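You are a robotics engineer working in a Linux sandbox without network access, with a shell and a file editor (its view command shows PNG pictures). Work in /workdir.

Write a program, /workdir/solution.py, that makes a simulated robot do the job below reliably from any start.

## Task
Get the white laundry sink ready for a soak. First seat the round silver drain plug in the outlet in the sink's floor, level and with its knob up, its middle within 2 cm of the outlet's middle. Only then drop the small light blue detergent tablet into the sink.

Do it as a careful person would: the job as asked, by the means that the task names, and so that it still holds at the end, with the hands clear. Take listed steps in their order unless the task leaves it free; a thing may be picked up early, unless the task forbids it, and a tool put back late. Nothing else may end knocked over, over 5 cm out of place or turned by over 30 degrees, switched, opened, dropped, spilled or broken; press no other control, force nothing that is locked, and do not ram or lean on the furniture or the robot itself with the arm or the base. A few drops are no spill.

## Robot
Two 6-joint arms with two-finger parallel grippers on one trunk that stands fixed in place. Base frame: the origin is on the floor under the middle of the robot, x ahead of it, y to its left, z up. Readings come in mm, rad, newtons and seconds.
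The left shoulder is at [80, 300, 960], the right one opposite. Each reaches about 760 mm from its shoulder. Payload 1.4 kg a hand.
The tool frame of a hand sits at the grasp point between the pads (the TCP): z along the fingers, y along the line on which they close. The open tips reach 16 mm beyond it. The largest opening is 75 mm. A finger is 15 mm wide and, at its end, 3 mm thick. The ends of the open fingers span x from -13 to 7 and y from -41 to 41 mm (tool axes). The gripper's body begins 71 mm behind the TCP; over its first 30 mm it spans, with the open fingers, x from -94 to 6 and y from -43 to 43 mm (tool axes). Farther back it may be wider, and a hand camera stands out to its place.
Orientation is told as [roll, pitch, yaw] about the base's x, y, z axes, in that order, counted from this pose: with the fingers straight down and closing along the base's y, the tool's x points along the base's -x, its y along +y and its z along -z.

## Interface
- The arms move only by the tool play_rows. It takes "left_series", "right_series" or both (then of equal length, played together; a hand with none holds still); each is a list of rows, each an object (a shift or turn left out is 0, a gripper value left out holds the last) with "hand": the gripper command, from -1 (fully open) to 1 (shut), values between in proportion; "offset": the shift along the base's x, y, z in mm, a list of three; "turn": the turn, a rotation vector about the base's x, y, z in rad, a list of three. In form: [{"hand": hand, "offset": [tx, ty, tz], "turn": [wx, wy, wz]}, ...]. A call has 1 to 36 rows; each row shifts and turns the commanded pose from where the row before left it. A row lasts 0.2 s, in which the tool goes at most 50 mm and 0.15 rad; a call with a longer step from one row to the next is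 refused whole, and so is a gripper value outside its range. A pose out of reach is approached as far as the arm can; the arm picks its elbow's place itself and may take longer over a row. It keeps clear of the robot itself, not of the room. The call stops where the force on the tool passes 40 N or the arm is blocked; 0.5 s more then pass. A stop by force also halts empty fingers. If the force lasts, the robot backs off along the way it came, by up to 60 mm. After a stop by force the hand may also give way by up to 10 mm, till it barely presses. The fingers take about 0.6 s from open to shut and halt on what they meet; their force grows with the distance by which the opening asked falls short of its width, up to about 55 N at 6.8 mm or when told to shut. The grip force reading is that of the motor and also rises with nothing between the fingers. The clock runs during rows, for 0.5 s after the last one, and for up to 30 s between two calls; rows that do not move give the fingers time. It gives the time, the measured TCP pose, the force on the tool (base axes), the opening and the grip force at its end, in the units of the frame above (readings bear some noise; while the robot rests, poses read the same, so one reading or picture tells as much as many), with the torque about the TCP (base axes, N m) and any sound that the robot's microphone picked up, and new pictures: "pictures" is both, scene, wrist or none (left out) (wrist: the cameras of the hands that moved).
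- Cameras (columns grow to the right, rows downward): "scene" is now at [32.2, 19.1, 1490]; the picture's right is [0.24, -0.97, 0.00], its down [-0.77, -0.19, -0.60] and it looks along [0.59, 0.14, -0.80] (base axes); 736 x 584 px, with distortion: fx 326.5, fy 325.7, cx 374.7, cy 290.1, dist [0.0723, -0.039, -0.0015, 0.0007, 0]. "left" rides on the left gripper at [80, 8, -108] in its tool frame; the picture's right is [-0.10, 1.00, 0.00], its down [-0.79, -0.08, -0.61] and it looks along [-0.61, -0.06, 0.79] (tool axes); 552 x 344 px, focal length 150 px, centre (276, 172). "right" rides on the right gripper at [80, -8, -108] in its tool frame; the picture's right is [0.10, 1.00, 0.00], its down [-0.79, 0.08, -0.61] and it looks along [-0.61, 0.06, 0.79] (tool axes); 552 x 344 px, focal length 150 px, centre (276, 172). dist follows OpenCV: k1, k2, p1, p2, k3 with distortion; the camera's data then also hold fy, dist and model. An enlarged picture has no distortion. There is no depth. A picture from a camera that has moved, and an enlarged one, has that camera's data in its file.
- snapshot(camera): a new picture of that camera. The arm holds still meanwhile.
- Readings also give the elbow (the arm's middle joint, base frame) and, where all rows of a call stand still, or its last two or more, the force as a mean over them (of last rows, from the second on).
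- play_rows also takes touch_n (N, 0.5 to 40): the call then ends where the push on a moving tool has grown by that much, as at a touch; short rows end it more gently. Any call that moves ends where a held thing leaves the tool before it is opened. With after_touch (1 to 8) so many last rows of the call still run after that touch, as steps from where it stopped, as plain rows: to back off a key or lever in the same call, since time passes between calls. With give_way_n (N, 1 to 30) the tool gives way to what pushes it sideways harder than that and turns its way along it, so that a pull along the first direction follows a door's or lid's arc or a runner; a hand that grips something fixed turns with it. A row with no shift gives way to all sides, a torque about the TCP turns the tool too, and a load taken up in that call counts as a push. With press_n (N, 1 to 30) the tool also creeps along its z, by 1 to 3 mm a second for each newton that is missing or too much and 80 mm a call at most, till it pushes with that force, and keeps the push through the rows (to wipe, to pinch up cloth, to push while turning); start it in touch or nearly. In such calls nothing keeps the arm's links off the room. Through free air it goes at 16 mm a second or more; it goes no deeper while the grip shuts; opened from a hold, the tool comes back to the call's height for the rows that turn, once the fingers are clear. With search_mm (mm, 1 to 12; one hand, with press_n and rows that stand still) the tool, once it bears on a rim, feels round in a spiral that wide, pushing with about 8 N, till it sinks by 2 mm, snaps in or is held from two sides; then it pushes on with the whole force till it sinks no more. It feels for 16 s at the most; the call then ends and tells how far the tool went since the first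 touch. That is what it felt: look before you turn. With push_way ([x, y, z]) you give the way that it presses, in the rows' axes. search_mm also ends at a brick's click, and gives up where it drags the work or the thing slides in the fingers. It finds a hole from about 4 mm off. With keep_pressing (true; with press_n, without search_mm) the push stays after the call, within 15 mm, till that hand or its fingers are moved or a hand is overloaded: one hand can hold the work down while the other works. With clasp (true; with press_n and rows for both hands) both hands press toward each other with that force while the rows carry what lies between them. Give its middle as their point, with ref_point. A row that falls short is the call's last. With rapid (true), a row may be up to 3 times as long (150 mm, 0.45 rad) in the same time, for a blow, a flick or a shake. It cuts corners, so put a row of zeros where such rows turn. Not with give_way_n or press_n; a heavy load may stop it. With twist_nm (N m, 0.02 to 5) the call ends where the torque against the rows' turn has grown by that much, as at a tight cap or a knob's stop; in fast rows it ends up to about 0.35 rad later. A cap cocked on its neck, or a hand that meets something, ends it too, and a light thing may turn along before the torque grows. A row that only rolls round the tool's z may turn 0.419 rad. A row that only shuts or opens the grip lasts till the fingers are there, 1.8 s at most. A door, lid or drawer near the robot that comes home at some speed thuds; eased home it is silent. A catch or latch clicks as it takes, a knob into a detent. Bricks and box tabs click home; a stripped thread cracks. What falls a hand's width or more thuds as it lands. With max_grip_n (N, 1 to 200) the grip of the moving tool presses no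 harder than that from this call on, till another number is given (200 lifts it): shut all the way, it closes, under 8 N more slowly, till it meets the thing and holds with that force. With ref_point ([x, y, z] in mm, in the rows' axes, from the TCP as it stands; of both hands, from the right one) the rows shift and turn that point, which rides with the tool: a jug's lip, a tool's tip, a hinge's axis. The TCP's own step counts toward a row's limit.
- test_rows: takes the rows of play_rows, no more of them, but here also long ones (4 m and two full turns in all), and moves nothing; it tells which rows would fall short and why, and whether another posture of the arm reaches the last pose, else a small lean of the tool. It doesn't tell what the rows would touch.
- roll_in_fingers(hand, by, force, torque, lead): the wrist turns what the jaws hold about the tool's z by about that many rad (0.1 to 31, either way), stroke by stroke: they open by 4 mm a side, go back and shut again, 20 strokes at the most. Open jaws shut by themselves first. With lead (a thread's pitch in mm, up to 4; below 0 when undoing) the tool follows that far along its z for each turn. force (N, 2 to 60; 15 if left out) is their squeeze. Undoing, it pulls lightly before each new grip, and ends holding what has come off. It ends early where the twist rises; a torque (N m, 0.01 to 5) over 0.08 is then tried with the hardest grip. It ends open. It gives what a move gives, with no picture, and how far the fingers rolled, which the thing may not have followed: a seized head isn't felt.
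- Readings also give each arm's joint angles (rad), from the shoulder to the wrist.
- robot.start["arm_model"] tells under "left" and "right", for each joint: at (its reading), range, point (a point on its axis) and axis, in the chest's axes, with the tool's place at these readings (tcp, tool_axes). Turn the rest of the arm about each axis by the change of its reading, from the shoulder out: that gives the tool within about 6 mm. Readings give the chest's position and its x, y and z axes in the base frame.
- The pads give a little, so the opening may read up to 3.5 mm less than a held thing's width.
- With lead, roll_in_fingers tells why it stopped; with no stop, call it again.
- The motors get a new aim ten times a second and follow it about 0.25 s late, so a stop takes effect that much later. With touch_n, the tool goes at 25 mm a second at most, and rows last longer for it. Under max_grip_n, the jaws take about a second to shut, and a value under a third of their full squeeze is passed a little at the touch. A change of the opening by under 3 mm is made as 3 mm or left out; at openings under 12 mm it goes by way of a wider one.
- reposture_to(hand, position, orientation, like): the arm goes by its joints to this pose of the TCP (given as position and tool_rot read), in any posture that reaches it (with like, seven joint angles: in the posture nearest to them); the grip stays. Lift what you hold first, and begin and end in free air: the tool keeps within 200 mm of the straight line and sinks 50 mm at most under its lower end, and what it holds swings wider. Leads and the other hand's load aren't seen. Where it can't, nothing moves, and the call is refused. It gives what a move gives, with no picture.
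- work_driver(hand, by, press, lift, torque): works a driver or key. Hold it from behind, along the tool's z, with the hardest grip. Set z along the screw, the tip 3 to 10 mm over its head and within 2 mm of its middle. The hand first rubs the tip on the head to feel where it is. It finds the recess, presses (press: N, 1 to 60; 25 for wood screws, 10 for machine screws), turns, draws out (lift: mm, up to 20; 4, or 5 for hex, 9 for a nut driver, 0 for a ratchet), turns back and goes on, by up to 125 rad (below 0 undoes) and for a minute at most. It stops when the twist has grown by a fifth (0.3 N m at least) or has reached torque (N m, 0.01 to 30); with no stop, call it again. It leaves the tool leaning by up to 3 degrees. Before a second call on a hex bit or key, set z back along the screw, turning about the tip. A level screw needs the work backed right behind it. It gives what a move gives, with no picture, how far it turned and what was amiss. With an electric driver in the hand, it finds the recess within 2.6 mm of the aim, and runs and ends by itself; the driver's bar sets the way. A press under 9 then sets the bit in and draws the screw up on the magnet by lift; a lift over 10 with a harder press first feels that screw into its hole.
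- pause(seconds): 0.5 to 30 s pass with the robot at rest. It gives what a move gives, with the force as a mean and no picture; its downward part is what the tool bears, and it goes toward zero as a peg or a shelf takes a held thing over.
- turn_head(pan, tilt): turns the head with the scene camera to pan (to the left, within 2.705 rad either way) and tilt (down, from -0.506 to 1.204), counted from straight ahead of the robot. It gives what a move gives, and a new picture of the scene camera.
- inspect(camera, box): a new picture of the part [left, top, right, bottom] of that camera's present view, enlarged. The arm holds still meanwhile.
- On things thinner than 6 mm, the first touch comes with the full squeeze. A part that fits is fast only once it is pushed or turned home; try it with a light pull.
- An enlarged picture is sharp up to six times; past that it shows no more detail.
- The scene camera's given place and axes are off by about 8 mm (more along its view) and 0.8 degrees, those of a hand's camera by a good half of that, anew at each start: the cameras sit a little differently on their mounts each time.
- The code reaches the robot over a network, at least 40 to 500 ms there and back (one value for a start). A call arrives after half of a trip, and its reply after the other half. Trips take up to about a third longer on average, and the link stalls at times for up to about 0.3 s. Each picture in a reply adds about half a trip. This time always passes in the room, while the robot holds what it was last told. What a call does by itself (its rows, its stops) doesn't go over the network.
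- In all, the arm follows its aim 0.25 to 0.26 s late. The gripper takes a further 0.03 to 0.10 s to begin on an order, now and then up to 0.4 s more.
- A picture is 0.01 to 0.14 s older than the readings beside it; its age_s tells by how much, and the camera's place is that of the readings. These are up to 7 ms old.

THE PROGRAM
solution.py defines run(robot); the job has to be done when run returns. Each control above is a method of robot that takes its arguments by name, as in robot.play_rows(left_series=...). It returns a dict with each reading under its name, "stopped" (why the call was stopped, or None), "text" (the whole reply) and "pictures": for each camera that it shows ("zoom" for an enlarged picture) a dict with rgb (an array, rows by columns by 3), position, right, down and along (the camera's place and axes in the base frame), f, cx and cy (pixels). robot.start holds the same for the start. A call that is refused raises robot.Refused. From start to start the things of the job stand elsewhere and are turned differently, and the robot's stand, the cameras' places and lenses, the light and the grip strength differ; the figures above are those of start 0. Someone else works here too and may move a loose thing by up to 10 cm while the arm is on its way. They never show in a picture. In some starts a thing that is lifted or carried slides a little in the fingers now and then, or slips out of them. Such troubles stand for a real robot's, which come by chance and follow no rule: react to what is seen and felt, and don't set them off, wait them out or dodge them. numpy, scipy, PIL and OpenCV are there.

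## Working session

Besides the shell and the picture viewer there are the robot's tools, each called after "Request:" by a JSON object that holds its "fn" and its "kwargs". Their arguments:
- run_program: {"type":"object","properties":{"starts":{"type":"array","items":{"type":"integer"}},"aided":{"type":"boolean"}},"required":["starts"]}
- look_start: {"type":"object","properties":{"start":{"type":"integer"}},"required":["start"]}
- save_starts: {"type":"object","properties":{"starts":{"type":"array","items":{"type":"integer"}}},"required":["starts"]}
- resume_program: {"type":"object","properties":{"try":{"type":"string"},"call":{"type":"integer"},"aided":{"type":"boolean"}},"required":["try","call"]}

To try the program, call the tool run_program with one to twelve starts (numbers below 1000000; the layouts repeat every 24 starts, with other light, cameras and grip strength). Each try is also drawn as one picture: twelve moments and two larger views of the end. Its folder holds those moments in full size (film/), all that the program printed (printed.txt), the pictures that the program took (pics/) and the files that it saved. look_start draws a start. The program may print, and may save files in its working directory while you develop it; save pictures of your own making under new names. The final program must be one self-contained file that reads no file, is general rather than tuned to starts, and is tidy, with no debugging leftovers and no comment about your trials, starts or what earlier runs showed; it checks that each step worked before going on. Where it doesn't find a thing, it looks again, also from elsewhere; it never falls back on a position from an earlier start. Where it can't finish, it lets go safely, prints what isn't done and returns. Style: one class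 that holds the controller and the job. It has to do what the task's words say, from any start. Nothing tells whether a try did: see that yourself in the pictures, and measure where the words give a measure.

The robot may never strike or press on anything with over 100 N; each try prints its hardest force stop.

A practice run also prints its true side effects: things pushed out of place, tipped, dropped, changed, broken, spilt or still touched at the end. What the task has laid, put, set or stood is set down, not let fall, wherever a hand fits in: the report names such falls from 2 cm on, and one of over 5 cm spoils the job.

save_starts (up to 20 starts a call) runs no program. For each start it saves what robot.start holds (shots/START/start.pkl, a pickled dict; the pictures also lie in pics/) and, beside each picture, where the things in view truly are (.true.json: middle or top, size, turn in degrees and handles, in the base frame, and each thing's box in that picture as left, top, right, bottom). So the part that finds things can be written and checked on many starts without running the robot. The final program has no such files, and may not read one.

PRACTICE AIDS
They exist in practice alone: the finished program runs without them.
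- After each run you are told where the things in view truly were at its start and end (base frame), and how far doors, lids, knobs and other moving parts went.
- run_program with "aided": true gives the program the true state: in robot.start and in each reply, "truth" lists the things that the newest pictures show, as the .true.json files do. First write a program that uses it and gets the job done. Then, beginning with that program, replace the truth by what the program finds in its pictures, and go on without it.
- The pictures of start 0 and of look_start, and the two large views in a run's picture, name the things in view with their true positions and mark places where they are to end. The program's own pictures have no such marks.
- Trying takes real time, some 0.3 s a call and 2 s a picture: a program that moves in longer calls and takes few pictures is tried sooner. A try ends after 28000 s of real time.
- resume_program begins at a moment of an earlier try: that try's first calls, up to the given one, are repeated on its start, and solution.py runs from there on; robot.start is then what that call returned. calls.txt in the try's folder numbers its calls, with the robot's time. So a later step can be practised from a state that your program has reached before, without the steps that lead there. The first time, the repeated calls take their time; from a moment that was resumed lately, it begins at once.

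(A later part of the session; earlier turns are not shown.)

Request:
{"fn": "run_program", "kwargs": {"starts": [200,201,202,203,204,205,206,207,208,209,210,211]}}

```text
start 200: the program ran to its end; ended at 112 s after 59 calls; force stops 0; side effects: none; picture: runs/019_start200/film.png
truly, at the start (base frame, mm): plug middle [539.0, 132.0, 563.0], turned -11.0 degrees; laundry sink plug hole top [575.0, 150.0, 550.0], turned -90.0 degrees; detergent tablet middle [628.0, -285.0, 868.0], turned 113.0 degrees; laundry sink inside top [545.0, 150.0, 550.0], turned -90.0 degrees; bath soap box middle [613.0, -450.0, 875.0], turned -90.0 degrees; pink tower drawer middle [597.0, -380.0, 729.0], slid to 0.0 (shut 0.0, open 281.0); bath soap box middle [612.0, -281.0, 681.0], turned -91.0 degrees; bath soap box middle [610.0, -378.0, 681.0], turned -88.0 degrees; lantern switch middle [705.0, -310.0, 889.0], turned to -0.0 degrees (shut 0.0, open 50.0); bath soap box middle [678.0, -281.0, 681.0], turned -88.0 degrees; bath soap box middle [676.0, -377.0, 681.0], turned -90.0 degrees; emergency lantern middle [760.0, -310.0, 980.0], turned -90.0 degrees; green tower drawer middle [597.0, -380.0, 521.0], slid to 0.0 (shut 0.0, open 281.0)
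truly, at the end (base frame, mm): plug middle [571.0, 153.0, 564.0], turned -11.0 degrees; laundry sink plug hole top [575.0, 150.0, 550.0], turned -90.0 degrees; detergent tablet middle [514.0, 15.0, 558.0], turned 118.0 degrees; laundry sink inside top [545.0, 150.0, 550.0], turned -90.0 degrees; bath soap box middle [613.0, -450.0, 875.0], turned -90.0 degrees; pink tower drawer middle [597.0, -380.0, 729.0], slid to 0.0 (shut 0.0, open 281.0); lantern switch middle [705.0, -310.0, 889.0], turned to -0.0 degrees (shut 0.0, open 50.0); bath soap box middle [612.0, -281.0, 681.0], turned -91.0 degrees; bath soap box middle [610.0, -378.0, 681.0], turned -88.0 degrees; emergency lantern middle [760.0, -310.0, 980.0], turned -90.0 degrees; bath soap box middle [612.0, -474.0, 681.0], turned -91.0 degrees
truly, parts that move: pink tower drawer slides from 0 (shut) to 281 (open) mm: 0 at the start, 0 to 0 on the way, 0 at the end; lantern switch turns from 0 (shut) to 50 (open) degrees: -0 at the start, -0 to -0 on the way, -0 at the end; green tower drawer slides from 0 (shut) to 281 (open) mm: 0 at the start, 0 to 0 on the way, 0 at the end; tap spout turns from 0 (shut) to 60 (open) degrees: 0 at the start, 0 to 0 on the way, 0 at the end; hot tap turns from 0 (shut) to 85 (open) degrees: 0 at the start, 0 to 0 on the way, 0 at the end; cold tap turns from 0 (shut) to 85 (open) degrees: 0 at the start, 0 to 0 on the way, 0 at the end
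The plug is seated and the tablet lies in the sink.

start 201: the program ran to its end; ended at 153 s after 91 calls; force stops 0; side effects: none; picture: runs/019_start201/film.png
truly, at the start (base frame, mm): plug middle [551.0, 146.0, 563.0], turned -33.0 degrees; laundry sink plug hole top [575.0, 150.0, 550.0], turned -90.0 degrees; detergent tablet middle [527.0, -364.0, 868.0], turned -92.0 degrees; laundry sink inside top [545.0, 150.0, 550.0], turned -90.0 degrees; bath soap box middle [560.0, -487.0, 875.0], turned -90.0 degrees; pink tower drawer middle [597.0, -380.0, 729.0], slid to 0.0 (shut 0.0, open 281.0); bath soap box middle [612.0, -281.0, 681.0], turned -91.0 degrees; bath soap box middle [610.0, -378.0, 681.0], turned -88.0 degrees; lantern switch middle [705.0, -310.0, 889.0], turned to -0.0 degrees (shut 0.0, open 50.0); bath soap box middle [678.0, -281.0, 681.0], turned -88.0 degrees; bath soap box middle [676.0, -377.0, 681.0], turned -90.0 degrees; emergency lantern middle [760.0, -310.0, 980.0], turned -90.0 degrees; green tower drawer middle [597.0, -380.0, 521.0], slid to 0.0 (shut 0.0, open 281.0)
truly, at the end (base frame, mm): plug middle [573.0, 151.0, 565.0], turned -32.0 degrees; laundry sink plug hole top [575.0, 150.0, 550.0], turned -90.0 degrees; detergent tablet middle [515.0, -7.0, 558.0], turned -89.0 degrees; laundry sink inside top [545.0, 150.0, 550.0], turned -90.0 degrees; bath soap box middle [560.0, -487.0, 875.0], turned -90.0 degrees; pink tower drawer middle [597.0, -380.0, 729.0], slid to 0.0 (shut 0.0, open 281.0); lantern switch middle [705.0, -310.0, 889.0], turned to -0.0 degrees (shut 0.0, open 50.0); bath soap box middle [612.0, -281.0, 681.0], turned -91.0 degrees; bath soap box middle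 [610.0, -378.0, 681.0], turned -88.0 degrees; emergency lantern middle [760.0, -310.0, 980.0], turned -90.0 degrees; bath soap box middle [612.0, -474.0, 681.0], turned -91.0 degrees; tap spout middle [769.0, 150.0, 1130.0], turned to 0.0 degrees (shut 0.0, open 60.0)
truly, parts that move: pink tower drawer slides from 0 (shut) to 281 (open) mm: 0 at the start, 0 to 0 on the way, 0 at the end; lantern switch turns from 0 (shut) to 50 (open) degrees: -0 at the start, -0 to -0 on the way, -0 at the end; green tower drawer slides from 0 (shut) to 281 (open) mm: 0 at the start, 0 to 0 on the way, 0 at the end; hot tap turns from 0 (shut) to 85 (open) degrees: 0 at the start, 0 to 0 on the way, 0 at the end; tap spout turns from 0 (shut) to 60 (open) degrees: 0 at the start, 0 to 0 on the way, 0 at the end; cold tap turns from 0 (shut) to 85 (open) degrees: 0 at the start, 0 to 0 on the way, 0 at the end
The plug is seated and the tablet lies in the sink.

start 202: the program ran to its end; ended at 211 s after 104 calls; force stops 0; side effects: none; picture: runs/019_start202/film.png
truly, at the start (base frame, mm): plug middle [620.0, 1.0, 563.0], turned -173.0 degrees; laundry sink plug hole top [575.0, 150.0, 550.0], turned -90.0 degrees; detergent tablet middle [655.0, -336.0, 868.0], turned -48.0 degrees; laundry sink inside top [545.0, 150.0, 550.0], turned -90.0 degrees; bath soap box middle [560.0, -508.0, 875.0], turned -90.0 degrees; pink tower drawer middle [597.0, -380.0, 729.0], slid to 0.0 (shut 0.0, open 281.0); bath soap box middle [612.0, -281.0, 681.0], turned -91.0 degrees; bath soap box middle [610.0, -378.0, 681.0], turned -88.0 degrees; lantern switch middle [705.0, -310.0, 889.0], turned to -0.0 degrees (shut 0.0, open 50.0); bath soap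 box middle [678.0, -281.0, 681.0], turned -88.0 degrees; bath soap box middle [676.0, -377.0, 681.0], turned -90.0 degrees; emergency lantern middle [760.0, -310.0, 980.0], turned -90.0 degrees; green tower drawer middle [597.0, -380.0, 521.0], slid to 0.0 (shut 0.0, open 281.0)
truly, at the end (base frame, mm): plug middle [572.0, 149.0, 564.0], turned -174.0 degrees; laundry sink plug hole top [575.0, 150.0, 550.0], turned -90.0 degrees; detergent tablet middle [487.0, -27.0, 558.0], turned -46.0 degrees; laundry sink inside top [545.0, 150.0, 550.0], turned -90.0 degrees; bath soap box middle [560.0, -508.0, 875.0], turned -90.0 degrees; pink tower drawer middle [597.0, -380.0, 729.0], slid to 0.0 (shut 0.0, open 281.0); lantern switch middle [705.0, -310.0, 889.0], turned to -0.0 degrees (shut 0.0, open 50.0); bath soap box middle [612.0, -281.0, 681.0], turned -91.0 degrees; bath soap box middle [610.0, -378.0, 681.0], turned -88.0 degrees; emergency lantern middle [760.0, -310.0, 980.0], turned -90.0 degrees; bath soap box middle [612.0, -474.0, 681.0], turned -91.0 degrees; tap spout middle [769.0, 150.0, 1130.0], turned to 0.0 degrees (shut 0.0, open 60.0)
truly, parts that move: pink tower drawer slides from 0 (shut) to 281 (open) mm: 0 at the start, 0 to 0 on the way, 0 at the end; lantern switch turns from 0 (shut) to 50 (open) degrees: -0 at the start, -0 to -0 on the way, -0 at the end; green tower drawer slides from 0 (shut) to 281 (open) mm: 0 at the start, 0 to 0 on the way, 0 at the end; tap spout turns from 0 (shut) to 60 (open) degrees: 0 at the start, 0 to 0 on the way, 0 at the end; hot tap turns from 0 (shut) to 85 (open) degrees: 0 at the start, 0 to 0 on the way, 0 at the end; cold tap turns from 0 (shut) to 85 (open) degrees: 0 at the start, 0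 to 0 on the way, 0 at the end
The plug is seated and the tablet lies in the sink.

start 203: the program ran to its end; ended at 112 s after 63 calls; force stops 0; side effects: none; picture: runs/019_start203/film.png
truly, at the start (base frame, mm): plug middle [561.0, 75.0, 563.0], turned -113.0 degrees; laundry sink plug hole top [625.0, 150.0, 550.0], turned -90.0 degrees; detergent tablet middle [673.0, -326.0, 868.0], turned -158.0 degrees; laundry sink inside top [595.0, 150.0, 550.0], turned -90.0 degrees; bath soap box middle [610.0, -423.0, 875.0], turned -90.0 degrees; pink tower drawer middle [647.0, -380.0, 729.0], slid to 0.0 (shut 0.0, open 281.0); bath soap box middle [662.0, -281.0, 681.0], turned -91.0 degrees; lantern switch middle [755.0, -310.0, 889.0], turned to -0.0 degrees (shut 0.0, open 50.0); emergency lantern middle [810.0, -310.0, 980.0], turned -90.0 degrees; bath soap box middle [794.0, -283.0, 681.0], turned -89.0 degrees; green tower drawer middle [647.0, -380.0, 521.0], slid to 0.0 (shut 0.0, open 281.0)
truly, at the end (base frame, mm): plug middle [626.0, 150.0, 564.0], turned -114.0 degrees; laundry sink plug hole top [625.0, 150.0, 550.0], turned -90.0 degrees; detergent tablet middle [529.0, 24.0, 558.0], turned -154.0 degrees; laundry sink inside top [595.0, 150.0, 550.0], turned -90.0 degrees; bath soap box middle [610.0, -423.0, 875.0], turned -90.0 degrees; pink tower drawer middle [647.0, -380.0, 729.0], slid to 0.0 (shut 0.0, open 281.0); lantern switch middle [755.0, -310.0, 889.0], turned to -0.0 degrees (shut 0.0, open 50.0); bath soap box middle [662.0, -281.0, 681.0], turned -91.0 degrees; bath soap box middle [660.0, -378.0, 681.0], turned -88.0 degrees; bath soap box middle [728.0, -281.0, 681.0], turned -88.0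 degrees; emergency lantern middle [810.0, -310.0, 980.0], turned -90.0 degrees; bath soap box middle [726.0, -377.0, 681.0], turned -90.0 degrees
truly, parts that move: pink tower drawer slides from 0 (shut) to 281 (open) mm: 0 at the start, 0 to 0 on the way, 0 at the end; lantern switch turns from 0 (shut) to 50 (open) degrees: -0 at the start, -0 to -0 on the way, -0 at the end; green tower drawer slides from 0 (shut) to 281 (open) mm: 0 at the start, 0 to 0 on the way, 0 at the end; tap spout turns from 0 (shut) to 60 (open) degrees: 0 at the start, 0 to 0 on the way, 0 at the end; hot tap turns from 0 (shut) to 85 (open) degrees: 0 at the start, 0 to 0 on the way, 0 at the end; cold tap turns from 0 (shut) to 85 (open) degrees: 0 at the start, 0 to 0 on the way, 0 at the end
The plug is seated and the tablet lies in the sink.

start 204: the program ran to its end; ended at 99 s after 58 calls; force stops 0; side effects: none; picture: runs/019_start204/film.png
truly, at the start (base frame, mm): plug middle [482.0, 112.0, 563.0], turned -89.0 degrees; laundry sink plug hole top [575.0, 150.0, 550.0], turned -90.0 degrees; detergent tablet middle [655.0, -281.0, 868.0], turned -175.0 degrees; laundry sink inside top [545.0, 150.0, 550.0], turned -90.0 degrees; bath soap box middle [595.0, -450.0, 875.0], turned -90.0 degrees; pink tower drawer middle [597.0, -380.0, 729.0], slid to 0.0 (shut 0.0, open 281.0); bath soap box middle [612.0, -281.0, 681.0], turned -91.0 degrees; bath soap box middle [610.0, -378.0, 681.0], turned -88.0 degrees; lantern switch middle [705.0, -310.0, 889.0], turned to -0.0 degrees (shut 0.0, open 50.0); bath soap box middle [678.0, -281.0, 681.0], turned -88.0 degrees; bath soap box middle [676.0, -377.0, 681.0], turned -90.0 degrees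; emergency lantern middle [760.0, -310.0, 980.0], turned -90.0 degrees; green tower drawer middle [597.0, -380.0, 521.0], slid to 0.0 (shut 0.0, open 281.0)
truly, at the end (base frame, mm): plug middle [574.0, 150.0, 566.0], turned -90.0 degrees; laundry sink plug hole top [575.0, 150.0, 550.0], turned -90.0 degrees; detergent tablet middle [541.0, -3.0, 558.0], turned 179.0 degrees; laundry sink inside top [545.0, 150.0, 550.0], turned -90.0 degrees; bath soap box middle [595.0, -450.0, 875.0], turned -90.0 degrees; pink tower drawer middle [597.0, -380.0, 729.0], slid to 0.0 (shut 0.0, open 281.0); lantern switch middle [705.0, -310.0, 889.0], turned to -0.0 degrees (shut 0.0, open 50.0); bath soap box middle [612.0, -281.0, 681.0], turned -91.0 degrees; bath soap box middle [610.0, -378.0, 681.0], turned -88.0 degrees; emergency lantern middle [760.0, -310.0, 980.0], turned -90.0 degrees; bath soap box middle [612.0, -474.0, 681.0], turned -91.0 degrees; tap spout middle [769.0, 150.0, 1130.0], turned to 0.0 degrees (shut 0.0, open 60.0)
truly, parts that move: pink tower drawer slides from 0 (shut) to 281 (open) mm: 0 at the start, 0 to 0 on the way, 0 at the end; lantern switch turns from 0 (shut) to 50 (open) degrees: -0 at the start, -0 to -0 on the way, -0 at the end; green tower drawer slides from 0 (shut) to 281 (open) mm: 0 at the start, 0 to 0 on the way, 0 at the end; hot tap turns from 0 (shut) to 85 (open) degrees: 0 at the start, 0 to 0 on the way, 0 at the end; tap spout turns from 0 (shut) to 60 (open) degrees: 0 at the start, 0 to 0 on the way, 0 at the end; cold tap turns from 0 (shut) to 85 (open) degrees: 0 at the start, 0 to 0 on the way, 0 at the end
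The plug is seated and the tablet lies in the sink.

start 205: the program ran to its end; ended at 146 s after 80 calls; force stops 0; side effects: none; picture: runs/019_start205/film.png
truly, at the start (base frame, mm): plug middle [497.0, 71.0, 563.0], turned 60.0 degrees; laundry sink plug hole top [575.0, 150.0, 550.0], turned -90.0 degrees; detergent tablet middle [513.0, -278.0, 868.0], turned -180.0 degrees; laundry sink inside top [545.0, 150.0, 550.0], turned -90.0 degrees; bath soap box middle [518.0, -450.0, 875.0], turned -90.0 degrees; pink tower drawer middle [597.0, -380.0, 729.0], slid to 0.0 (shut 0.0, open 281.0); bath soap box middle [612.0, -281.0, 681.0], turned -91.0 degrees; bath soap box middle [610.0, -378.0, 681.0], turned -88.0 degrees; lantern switch middle [705.0, -310.0, 889.0], turned to -0.0 degrees (shut 0.0, open 50.0); bath soap box middle [678.0, -281.0, 681.0], turned -88.0 degrees; bath soap box middle [676.0, -377.0, 681.0], turned -90.0 degrees; emergency lantern middle [760.0, -310.0, 980.0], turned -90.0 degrees; green tower drawer middle [597.0, -380.0, 521.0], slid to 0.0 (shut 0.0, open 281.0)
truly, at the end (base frame, mm): plug middle [571.0, 147.0, 563.0], turned 66.0 degrees; laundry sink plug hole top [575.0, 150.0, 550.0], turned -90.0 degrees; detergent tablet middle [519.0, -1.0, 558.0], turned 178.0 degrees; laundry sink inside top [545.0, 150.0, 550.0], turned -90.0 degrees; bath soap box middle [518.0, -450.0, 875.0], turned -90.0 degrees; pink tower drawer middle [597.0, -380.0, 729.0], slid to 0.0 (shut 0.0, open 281.0); lantern switch middle [705.0, -310.0, 889.0], turned to -0.0 degrees (shut 0.0, open 50.0); bath soap box middle [612.0, -281.0, 681.0], turned -91.0 degrees; bath soap box middle [610.0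, -378.0, 681.0], turned -88.0 degrees; emergency lantern middle [760.0, -310.0, 980.0], turned -90.0 degrees; bath soap box middle [612.0, -474.0, 681.0], turned -91.0 degrees; tap spout middle [769.0, 150.0, 1130.0], turned to 0.0 degrees (shut 0.0, open 60.0)
truly, parts that move: pink tower drawer slides from 0 (shut) to 281 (open) mm: 0 at the start, 0 to 0 on the way, 0 at the end; lantern switch turns from 0 (shut) to 50 (open) degrees: -0 at the start, -0 to -0 on the way, -0 at the end; green tower drawer slides from 0 (shut) to 281 (open) mm: 0 at the start, 0 to 0 on the way, 0 at the end; hot tap turns from 0 (shut) to 85 (open) degrees: 0 at the start, 0 to 0 on the way, 0 at the end; tap spout turns from 0 (shut) to 60 (open) degrees: 0 at the start, 0 to 0 on the way, 0 at the end; cold tap turns from 0 (shut) to 85 (open) degrees: 0 at the start, 0 to 0 on the way, 0 at the end
The plug is seated and the tablet lies in the sink.

start 206: the program ran to its end; ended at 116 s after 67 calls; force stops 0; side effects: none; picture: runs/019_start206/film.png
truly, at the start (base frame, mm): plug middle [485.0, -36.0, 563.0], turned -131.0 degrees; laundry sink plug hole top [575.0, 100.0, 550.0], turned -90.0 degrees; detergent tablet middle [511.0, -306.0, 868.0], turned 64.0 degrees; laundry sink inside top [545.0, 100.0, 550.0], turned -90.0 degrees; bath soap box middle [525.0, -500.0, 875.0], turned -90.0 degrees; pink tower drawer middle [597.0, -430.0, 729.0], slid to 0.0 (shut 0.0, open 281.0); lantern switch middle [705.0, -360.0, 889.0], turned to -0.0 degrees (shut 0.0, open 50.0); bath soap box middle [678.0, -331.0, 681.0], turned -88.0 degrees; bath soap box middle [676.0, -427.0, 681.0], turned -90.0 degrees; emergency lantern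 middle [760.0, -360.0, 980.0], turned -90.0 degrees; bath soap box middle [676.0, -524.0, 681.0], turned -93.0 degrees; green tower drawer middle [597.0, -430.0, 521.0], slid to 0.0 (shut 0.0, open 281.0)
truly, at the end (base frame, mm): plug middle [575.0, 98.0, 565.0], turned -129.0 degrees; laundry sink plug hole top [575.0, 100.0, 550.0], turned -90.0 degrees; detergent tablet middle [510.0, -54.0, 558.0], turned 59.0 degrees; laundry sink inside top [545.0, 100.0, 550.0], turned -90.0 degrees; bath soap box middle [525.0, -500.0, 875.0], turned -90.0 degrees; pink tower drawer middle [597.0, -430.0, 729.0], slid to 0.0 (shut 0.0, open 281.0); lantern switch middle [705.0, -360.0, 889.0], turned to -0.0 degrees (shut 0.0, open 50.0); bath soap box middle [612.0, -331.0, 681.0], turned -91.0 degrees; bath soap box middle [610.0, -428.0, 681.0], turned -88.0 degrees; emergency lantern middle [760.0, -360.0, 980.0], turned -90.0 degrees; bath soap box middle [612.0, -524.0, 681.0], turned -91.0 degrees
truly, parts that move: pink tower drawer slides from 0 (shut) to 281 (open) mm: 0 at the start, 0 to 0 on the way, 0 at the end; lantern switch turns from 0 (shut) to 50 (open) degrees: -0 at the start, -0 to -0 on the way, -0 at the end; green tower drawer slides from 0 (shut) to 281 (open) mm: 0 at the start, 0 to 0 on the way, 0 at the end; hot tap turns from 0 (shut) to 85 (open) degrees: 0 at the start, 0 to 0 on the way, 0 at the end; tap spout turns from 0 (shut) to 60 (open) degrees: 0 at the start, 0 to 0 on the way, 0 at the end; cold tap turns from 0 (shut) to 85 (open) degrees: 0 at the start, 0 to 0 on the way, 0 at the end
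The plug is seated and the tablet lies in the sink.

start 207: the program ran to its end; ended at 135 s after 74 calls; force stops 0; side effects: none; picture: runs/019_start207/film.png
truly, at the start (base frame, mm): plug middle [630.0, 52.0, 563.0], turned 153.0 degrees; laundry sink plug hole top [575.0, 200.0, 550.0], turned -90.0 degrees; detergent tablet middle [536.0, -242.0, 868.0], turned 36.0 degrees; laundry sink inside top [545.0, 200.0, 550.0], turned -90.0 degrees; bath soap box middle [525.0, -400.0, 875.0], turned -90.0 degrees; pink tower drawer middle [597.0, -330.0, 729.0], slid to 0.0 (shut 0.0, open 281.0); bath soap box middle [610.0, -328.0, 681.0], turned -88.0 degrees; bath soap box middle [612.0, -231.0, 681.0], turned -91.0 degrees; lantern switch middle [705.0, -260.0, 889.0], turned to -0.0 degrees (shut 0.0, open 50.0); bath soap box middle [676.0, -327.0, 681.0], turned -90.0 degrees; bath soap box middle [678.0, -231.0, 681.0], turned -88.0 degrees; bath soap box middle [676.0, -424.0, 681.0], turned -93.0 degrees; emergency lantern middle [760.0, -260.0, 980.0], turned -90.0 degrees; green tower drawer middle [597.0, -330.0, 521.0], slid to 0.0 (shut 0.0, open 281.0); emergency lantern cord middle [833.0, -396.0, 928.0]
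truly, at the end (base frame, mm): plug middle [578.0, 197.0, 565.0], turned 153.0 degrees; laundry sink plug hole top [575.0, 200.0, 550.0], turned -90.0 degrees; detergent tablet middle [517.0, 77.0, 558.0], turned 101.0 degrees; laundry sink inside top [545.0, 200.0, 550.0], turned -90.0 degrees; bath soap box middle [525.0, -400.0, 875.0], turned -90.0 degrees; pink tower drawer middle [597.0, -330.0, 729.0], slid to 0.0 (shut 0.0, open 281.0); lantern switch middle [705.0, -260.0, 889.0], turned to -0.0 degrees (shut 0.0, open 50.0); bath soap box middle [610.0, -328.0, 681.0], turned -88.0 degrees; bath soap box middle [612.0, -231.0, 681.0], turned -91.0 degrees; bath soap box middle [612.0, -424.0, 681.0], turned -91.0 degrees; emergency lantern middle [760.0, -260.0, 980.0], turned -90.0 degrees; tap spout middle [769.0, 200.0, 1130.0], turned to 0.0 degrees (shut 0.0, open 60.0); green tower drawer middle [597.0, -330.0, 521.0], slid to 0.0 (shut 0.0, open 281.0)
truly, parts that move: pink tower drawer slides from 0 (shut) to 281 (open) mm: 0 at the start, 0 to 0 on the way, 0 at the end; lantern switch turns from 0 (shut) to 50 (open) degrees: -0 at the start, -0 to -0 on the way, -0 at the end; green tower drawer slides from 0 (shut) to 281 (open) mm: 0 at the start, 0 to 0 on the way, 0 at the end; hot tap turns from 0 (shut) to 85 (open) degrees: 0 at the start, 0 to 0 on the way, 0 at the end; tap spout turns from 0 (shut) to 60 (open) degrees: 0 at the start, 0 to 0 on the way, 0 at the end; cold tap turns from 0 (shut) to 85 (open) degrees: 0 at the start, 0 to 0 on the way, 0 at the end
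The plug is seated and the tablet lies in the sink.

start 208: the program ran to its end; ended at 118 s after 60 calls; force stops 0; side effects: none; picture: runs/019_start208/film.png
truly, at the start (base frame, mm): plug middle [587.0, -47.0, 563.0], turned 128.0 degrees; laundry sink plug hole top [575.0, 150.0, 550.0], turned -90.0 degrees; detergent tablet middle [533.0, -226.0, 868.0], turned 132.0 degrees; laundry sink inside top [545.0, 150.0, 550.0], turned -90.0 degrees; bath soap box middle [560.0, -415.0, 875.0], turned -90.0 degrees; pink tower drawer middle [597.0, -380.0, 729.0], slid to 0.0 (shut 0.0, open 281.0); bath soap box middle [612.0, -281.0, 681.0], turned -91.0 degrees; bath soap box middle [610.0, -378.0, 681.0], turned -88.0 degrees; lantern switch middle [705.0, -310.0, 889.0], turned to -0.0 degrees (shut 0.0, open 50.0); bath soap box middle [678.0, -281.0, 681.0], turned -88.0 degrees; bath soap box middle [676.0, -377.0, 681.0], turned -90.0 degrees; emergency lantern middle [760.0, -310.0, 980.0], turned -90.0 degrees; green tower drawer middle [597.0, -380.0, 521.0], slid to 0.0 (shut 0.0, open 281.0)
truly, at the end (base frame, mm): plug middle [570.0, 151.0, 564.0], turned 129.0 degrees; laundry sink plug hole top [575.0, 150.0, 550.0], turned -90.0 degrees; detergent tablet middle [447.0, -4.0, 558.0], turned 121.0 degrees; laundry sink inside top [545.0, 150.0, 550.0], turned -90.0 degrees; bath soap box middle [560.0, -415.0, 875.0], turned -90.0 degrees; pink tower drawer middle [597.0, -380.0, 729.0], slid to 0.0 (shut 0.0, open 281.0); lantern switch middle [705.0, -310.0, 889.0], turned to -0.0 degrees (shut 0.0, open 50.0); bath soap box middle [612.0, -281.0, 681.0], turned -91.0 degrees; bath soap box middle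 [610.0, -378.0, 681.0], turned -88.0 degrees; emergency lantern middle [760.0, -310.0, 980.0], turned -90.0 degrees; bath soap box middle [612.0, -474.0, 681.0], turned -91.0 degrees; tap spout middle [769.0, 150.0, 1130.0], turned to 0.0 degrees (shut 0.0, open 60.0)
truly, parts that move: pink tower drawer slides from 0 (shut) to 281 (open) mm: 0 at the start, 0 to 0 on the way, 0 at the end; lantern switch turns from 0 (shut) to 50 (open) degrees: -0 at the start, -0 to -0 on the way, -0 at the end; green tower drawer slides from 0 (shut) to 281 (open) mm: 0 at the start, 0 to 0 on the way, 0 at the end; hot tap turns from 0 (shut) to 85 (open) degrees: 0 at the start, 0 to 0 on the way, 0 at the end; tap spout turns from 0 (shut) to 60 (open) degrees: 0 at the start, 0 to 0 on the way, 0 at the end; cold tap turns from 0 (shut) to 85 (open) degrees: 0 at the start, 0 to 0 on the way, 0 at the end; blue tower drawer slides from 0 (shut) to 281 (open) mm: 0 at the start, 0 to 0 on the way, 0 at the end
The plug is seated and the tablet lies in the sink.

start 209: the program ran to its end; ended at 129 s after 61 calls; force stops 0; side effects: none; picture: runs/019_start209/film.png
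truly, at the start (base frame, mm): plug middle [502.0, 93.0, 563.0], turned -114.0 degrees; laundry sink plug hole top [625.0, 150.0, 550.0], turned -90.0 degrees; detergent tablet middle [673.0, -258.0, 868.0], turned -33.0 degrees; laundry sink inside top [595.0, 150.0, 550.0], turned -90.0 degrees; bath soap box middle [610.0, -482.0, 875.0], turned -90.0 degrees; pink tower drawer middle [647.0, -380.0, 729.0], slid to 0.0 (shut 0.0, open 281.0); bath soap box middle [662.0, -281.0, 681.0], turned -91.0 degrees; bath soap box middle [660.0, -378.0, 681.0], turned -88.0 degrees; lantern switch middle [755.0, -310.0, 889.0], turned to -0.0 degrees (shut 0.0, open 50.0); emergency lantern middle [810.0, -310.0, 980.0], turned -90.0 degrees; bath soap box middle [794.0, -283.0, 681.0], turned -89.0 degrees; green tower drawer middle [647.0, -380.0, 521.0], slid to 0.0 (shut 0.0, open 281.0)
truly, at the end (base frame, mm): plug middle [620.0, 151.0, 563.0], turned -96.0 degrees; laundry sink plug hole top [625.0, 150.0, 550.0], turned -90.0 degrees; detergent tablet middle [549.0, -29.0, 558.0], turned -20.0 degrees; laundry sink inside top [595.0, 150.0, 550.0], turned -90.0 degrees; bath soap box middle [610.0, -482.0, 875.0], turned -90.0 degrees; pink tower drawer middle [647.0, -380.0, 729.0], slid to 0.0 (shut 0.0, open 281.0); lantern switch middle [755.0, -310.0, 889.0], turned to -0.0 degrees (shut 0.0, open 50.0); bath soap box middle [662.0, -281.0, 681.0], turned -91.0 degrees; bath soap box middle [660.0, -378.0, 681.0], turned -88.0 degrees; bath soap box middle [728.0, -281.0, 681.0], turned -88.0 degrees; emergency lantern middle [810.0, -310.0, 980.0], turned -90.0 degrees; bath soap box middle [726.0, -377.0, 681.0], turned -90.0 degrees
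truly, parts that move: pink tower drawer slides from 0 (shut) to 281 (open) mm: 0 at the start, 0 to 0 on the way, 0 at the end; lantern switch turns from 0 (shut) to 50 (open) degrees: -0 at the start, -0 to -0 on the way, -0 at the end; green tower drawer slides from 0 (shut) to 281 (open) mm: 0 at the start, 0 to 0 on the way, 0 at the end; hot tap turns from 0 (shut) to 85 (open) degrees: 0 at the start, 0 to 0 on the way, 0 at the end; tap spout turns from 0 (shut) to 60 (open) degrees: 0 at the start, 0 to 0 on the way, 0 at the end; cold tap turns from 0 (shut) to 85 (open) degrees: 0 at the start, 0 to 0 on the way, 0 at the end
The plug is seated and the tablet lies in the sink.

start 210: the program ran to its end; ended at 133 s after 66 calls; force stops 0; side effects: none; picture: runs/019_start210/film.png
truly, at the start (base frame, mm): plug middle [607.0, 57.0, 563.0], turned 83.0 degrees; laundry sink plug hole top [575.0, 150.0, 550.0], turned -90.0 degrees; detergent tablet middle [598.0, -243.0, 868.0], turned 29.0 degrees; laundry sink inside top [545.0, 150.0, 550.0], turned -90.0 degrees; bath soap box middle [560.0, -480.0, 875.0], turned -90.0 degrees; pink tower drawer middle [597.0, -380.0, 729.0], slid to 0.0 (shut 0.0, open 281.0); bath soap box middle [612.0, -281.0, 681.0], turned -91.0 degrees; bath soap box middle [610.0, -378.0, 681.0], turned -88.0 degrees; lantern switch middle [705.0, -310.0, 889.0], turned to -0.0 degrees (shut 0.0, open 50.0); bath soap box middle [678.0, -281.0, 681.0], turned -88.0 degrees; bath soap box middle [676.0, -377.0, 681.0], turned -90.0 degrees; emergency lantern middle [760.0, -310.0, 980.0], turned -90.0 degrees; green tower drawer middle [597.0, -380.0, 521.0], slid to 0.0 (shut 0.0, open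 281.0)
truly, at the end (base frame, mm): plug middle [575.0, 148.0, 566.0], turned 83.0 degrees; laundry sink plug hole top [575.0, 150.0, 550.0], turned -90.0 degrees; detergent tablet middle [479.0, 21.0, 558.0], turned 28.0 degrees; laundry sink inside top [545.0, 150.0, 550.0], turned -90.0 degrees; bath soap box middle [560.0, -480.0, 875.0], turned -90.0 degrees; pink tower drawer middle [597.0, -380.0, 729.0], slid to 0.0 (shut 0.0, open 281.0); lantern switch middle [705.0, -310.0, 889.0], turned to -0.0 degrees (shut 0.0, open 50.0); bath soap box middle [612.0, -281.0, 681.0], turned -91.0 degrees; bath soap box middle [610.0, -378.0, 681.0], turned -88.0 degrees; emergency lantern middle [760.0, -310.0, 980.0], turned -90.0 degrees; bath soap box middle [612.0, -474.0, 681.0], turned -91.0 degrees; tap spout middle [769.0, 150.0, 1130.0], turned to 0.0 degrees (shut 0.0, open 60.0)
truly, parts that move: pink tower drawer slides from 0 (shut) to 281 (open) mm: 0 at the start, 0 to 0 on the way, 0 at the end; lantern switch turns from 0 (shut) to 50 (open) degrees: -0 at the start, -0 to -0 on the way, -0 at the end; green tower drawer slides from 0 (shut) to 281 (open) mm: 0 at the start, 0 to 0 on the way, 0 at the end; hot tap turns from 0 (shut) to 85 (open) degrees: 0 at the start, 0 to 0 on the way, 0 at the end; tap spout turns from 0 (shut) to 60 (open) degrees: 0 at the start, 0 to 0 on the way, 0 at the end; cold tap turns from 0 (shut) to 85 (open) degrees: 0 at the start, 0 to 0 on the way, 0 at the end; blue tower drawer slides from 0 (shut) to 281 (open) mm: 0 at the start, 0 to 0 on the way, 0 at the end
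The plug is seated and the tablet lies in the sink.

start 211: the program ran to its end; ended at 101 s after 48 calls; force stops 0; side effects: none; picture: runs/019_start211/film.png
truly, at the start (base frame, mm): plug middle [576.0, 162.0, 563.0], turned -72.0 degrees; laundry sink plug hole top [575.0, 200.0, 550.0], turned -90.0 degrees; detergent tablet middle [658.0, -219.0, 868.0], turned -176.0 degrees; laundry sink inside top [545.0, 200.0, 550.0], turned -90.0 degrees; bath soap box middle [560.0, -436.0, 875.0], turned -90.0 degrees; pink tower drawer middle [597.0, -330.0, 729.0], slid to 0.0 (shut 0.0, open 281.0); bath soap box middle [610.0, -328.0, 681.0], turned -88.0 degrees; bath soap box middle [612.0, -231.0, 681.0], turned -91.0 degrees; lantern switch middle [705.0, -260.0, 889.0], turned to -0.0 degrees (shut 0.0, open 50.0); bath soap box middle [676.0, -327.0, 681.0], turned -90.0 degrees; bath soap box middle [678.0, -231.0, 681.0], turned -88.0 degrees; bath soap box middle [676.0, -424.0, 681.0], turned -93.0 degrees; emergency lantern middle [760.0, -260.0, 980.0], turned -90.0 degrees; green tower drawer middle [597.0, -330.0, 521.0], slid to 0.0 (shut 0.0, open 281.0)
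truly, at the end (base frame, mm): plug middle [574.0, 198.0, 564.0], turned -73.0 degrees; laundry sink plug hole top [575.0, 200.0, 550.0], turned -90.0 degrees; detergent tablet middle [502.0, 35.0, 558.0], turned -178.0 degrees; laundry sink inside top [545.0, 200.0, 550.0], turned -90.0 degrees; bath soap box middle [560.0, -436.0, 875.0], turned -90.0 degrees; pink tower drawer middle [597.0, -330.0, 729.0], slid to 0.0 (shut 0.0, open 281.0); lantern switch middle [705.0, -260.0, 889.0], turned to -0.0 degrees (shut 0.0, open 50.0); bath soap box middle [610.0, -328.0, 681.0], turned -88.0 degrees; bath soap box middle [612.0, -231.0, 681.0], turned -91.0 degrees; bath soap box middle [612.0, -424.0, 681.0], turned -91.0 degrees; emergency lantern middle [760.0, -260.0, 980.0], turned -90.0 degrees; tap spout middle [769.0, 200.0, 1130.0], turned to 0.0 degrees (shut 0.0, open 60.0); hot tap middle [847.0, 264.0, 931.0], turned to 0.0 degrees (shut 0.0, open 85.0); emergency lantern cord middle [833.0, -396.0, 928.0]
truly, parts that move: pink tower drawer slides from 0 (shut) to 281 (open) mm: 0 at the start, 0 to 0 on the way, 0 at the end; lantern switch turns from 0 (shut) to 50 (open) degrees: -0 at the start, -0 to -0 on the way, -0 at the end; green tower drawer slides from 0 (shut) to 281 (open) mm: 0 at the start, 0 to 0 on the way, 0 at the end; hot tap turns from 0 (shut) to 85 (open) degrees: 0 at the start, 0 to 0 on the way, 0 at the end; tap spout turns from 0 (shut) to 60 (open) degrees: 0 at the start, 0 to 0 on the way, 0 at the end; cold tap turns from 0 (shut) to 85 (open) degrees: 0 at the start, 0 to 0 on the way, 0 at the end
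The plug is seated and the tablet lies in the sink.
```

View /workdir/runs/019_start202/film.png

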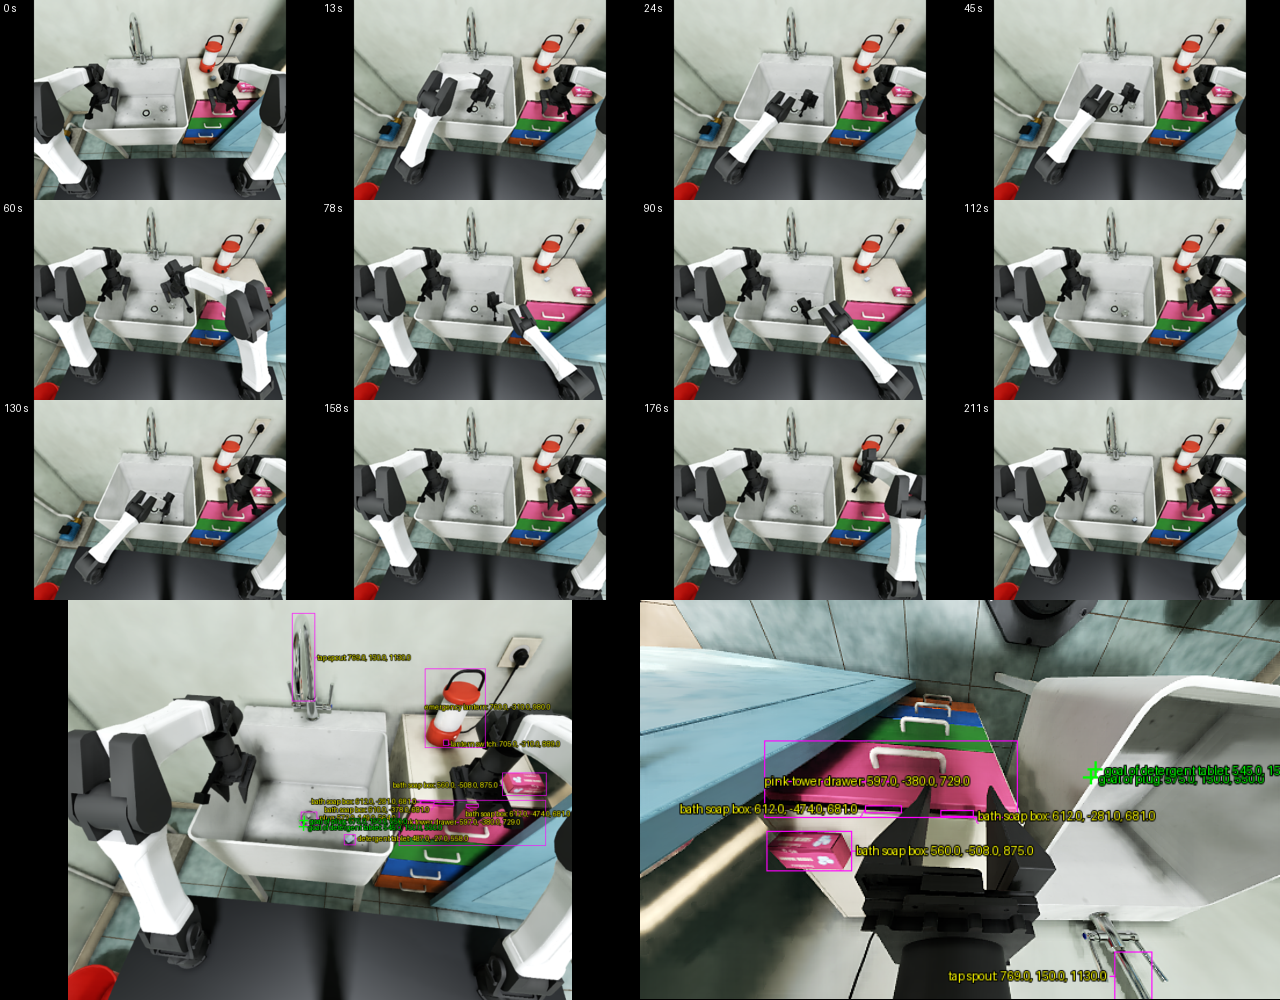

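```bash
cd /workdir && ls runs/019_start202 runs/019_start202/film; ls runs/019_start202/pics | tail -8; cut -c1-200 runs/019_start202/calls.txt | head -30
```

```text
runs/019_start202:
calls.txt
film
film.png
pics
printed.txt
solution.py

runs/019_start202/film:
00_0s.png
01_13s.png
02_24s.png
03_45s.png
04_60s.png
05_78s.png
06_90s.png
07_112s.png
08_130s.png
09_158s.png
10_176s.png
11_211s.png
114_zoom.json
114_zoom.png
120_zoom.json
120_zoom.png
127_zoom.json
127_zoom.png
130_zoom.json
130_zoom.png
1 1.2 s turn_head
2 1.5 s inspect
3 2.6 s inspect
4 6.2 s play_rows
5 6.4 s inspect
6 6.9 s inspect
7 7.7 s inspect
8 8.1 s inspect
9 9.6 s inspect
10 12.9 s play_rows
11 13.1 s inspect
12 13.7 s inspect
13 18.1 s play_rows
14 18.3 s inspect
15 21.9 s play_rows
16 22.1 s inspect
17 24.5 s play_rows
18 24.7 s inspect
19 27.9 s play_rows
20 29.4 s play_rows
21 31.1 s play_rows
22 33.2 s play_rows
23 35.9 s play_rows
24 38.4 s play_rows
25 40.0 s pause
26 41.5 s play_rows
27 45.2 s play_rows
28 50.0 s play_rows
29 50.2 s inspect
30 51.7 s inspect
```

```bash
cd /workdir && cat > ends.py <<'E'
import sys,glob,json,os
from PIL import Image, ImageDraw
batch=sys.argv[1]
ds=sorted(glob.glob(f'runs/{batch}_start*'))
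W,H=368,292
sheet=Image.new('RGB',(W*4,H*((len(ds)+3)//4)))
for i,d in enumerate(ds):
    f=sorted(glob.glob(d+'/pics/*_zoom.png'))[-1]
    im=Image.open(f).convert('RGB'); w,h=im.size
    im=im.crop((w//5,h//5,w*4//5,h*4//5)).resize((W,H),Image.LANCZOS)
    ImageDraw.Draw(im).text((4,4),d.split('_')[-1],fill=(255,0,0))
    sheet.paste(im,(W*(i%4),H*(i//4)))
    calls=[l.split() for l in open(d+'/calls.txt')]
    print(d,'pauses at',[(c[0],c[1]) for c in calls if c[-1]=='pause'])
sheet.save('pics/ends.png')
E
python ends.py 019; cat runs/019_start202/printed.txt; cat runs/019_start202/pics/130_zoom.json | head -30
```

```text
runs/019_start200 pauses at []
runs/019_start201 pauses at [('63', '95.6')]
runs/019_start202 pauses at [('25', '40.0')]
runs/019_start203 pauses at []
runs/019_start204 pauses at []
runs/019_start205 pauses at [('29', '47.7')]
runs/019_start206 pauses at []
runs/019_start207 pauses at []
runs/019_start208 pauses at []
runs/019_start209 pauses at []
runs/019_start210 pauses at []
runs/019_start211 pauses at []
The plug is seated and the tablet lies in the sink.
{"position": [32.3, 8.0, 1487.7], "right": [0.1006, -0.9949, 0.0], "down": [-0.8097, -0.0819, -0.581], "along": [0.5781, 0.0584, -0.8139], "f": 2200.8, "cx": 512.3, "cy": 114.9, "age_s": 0.017}
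```

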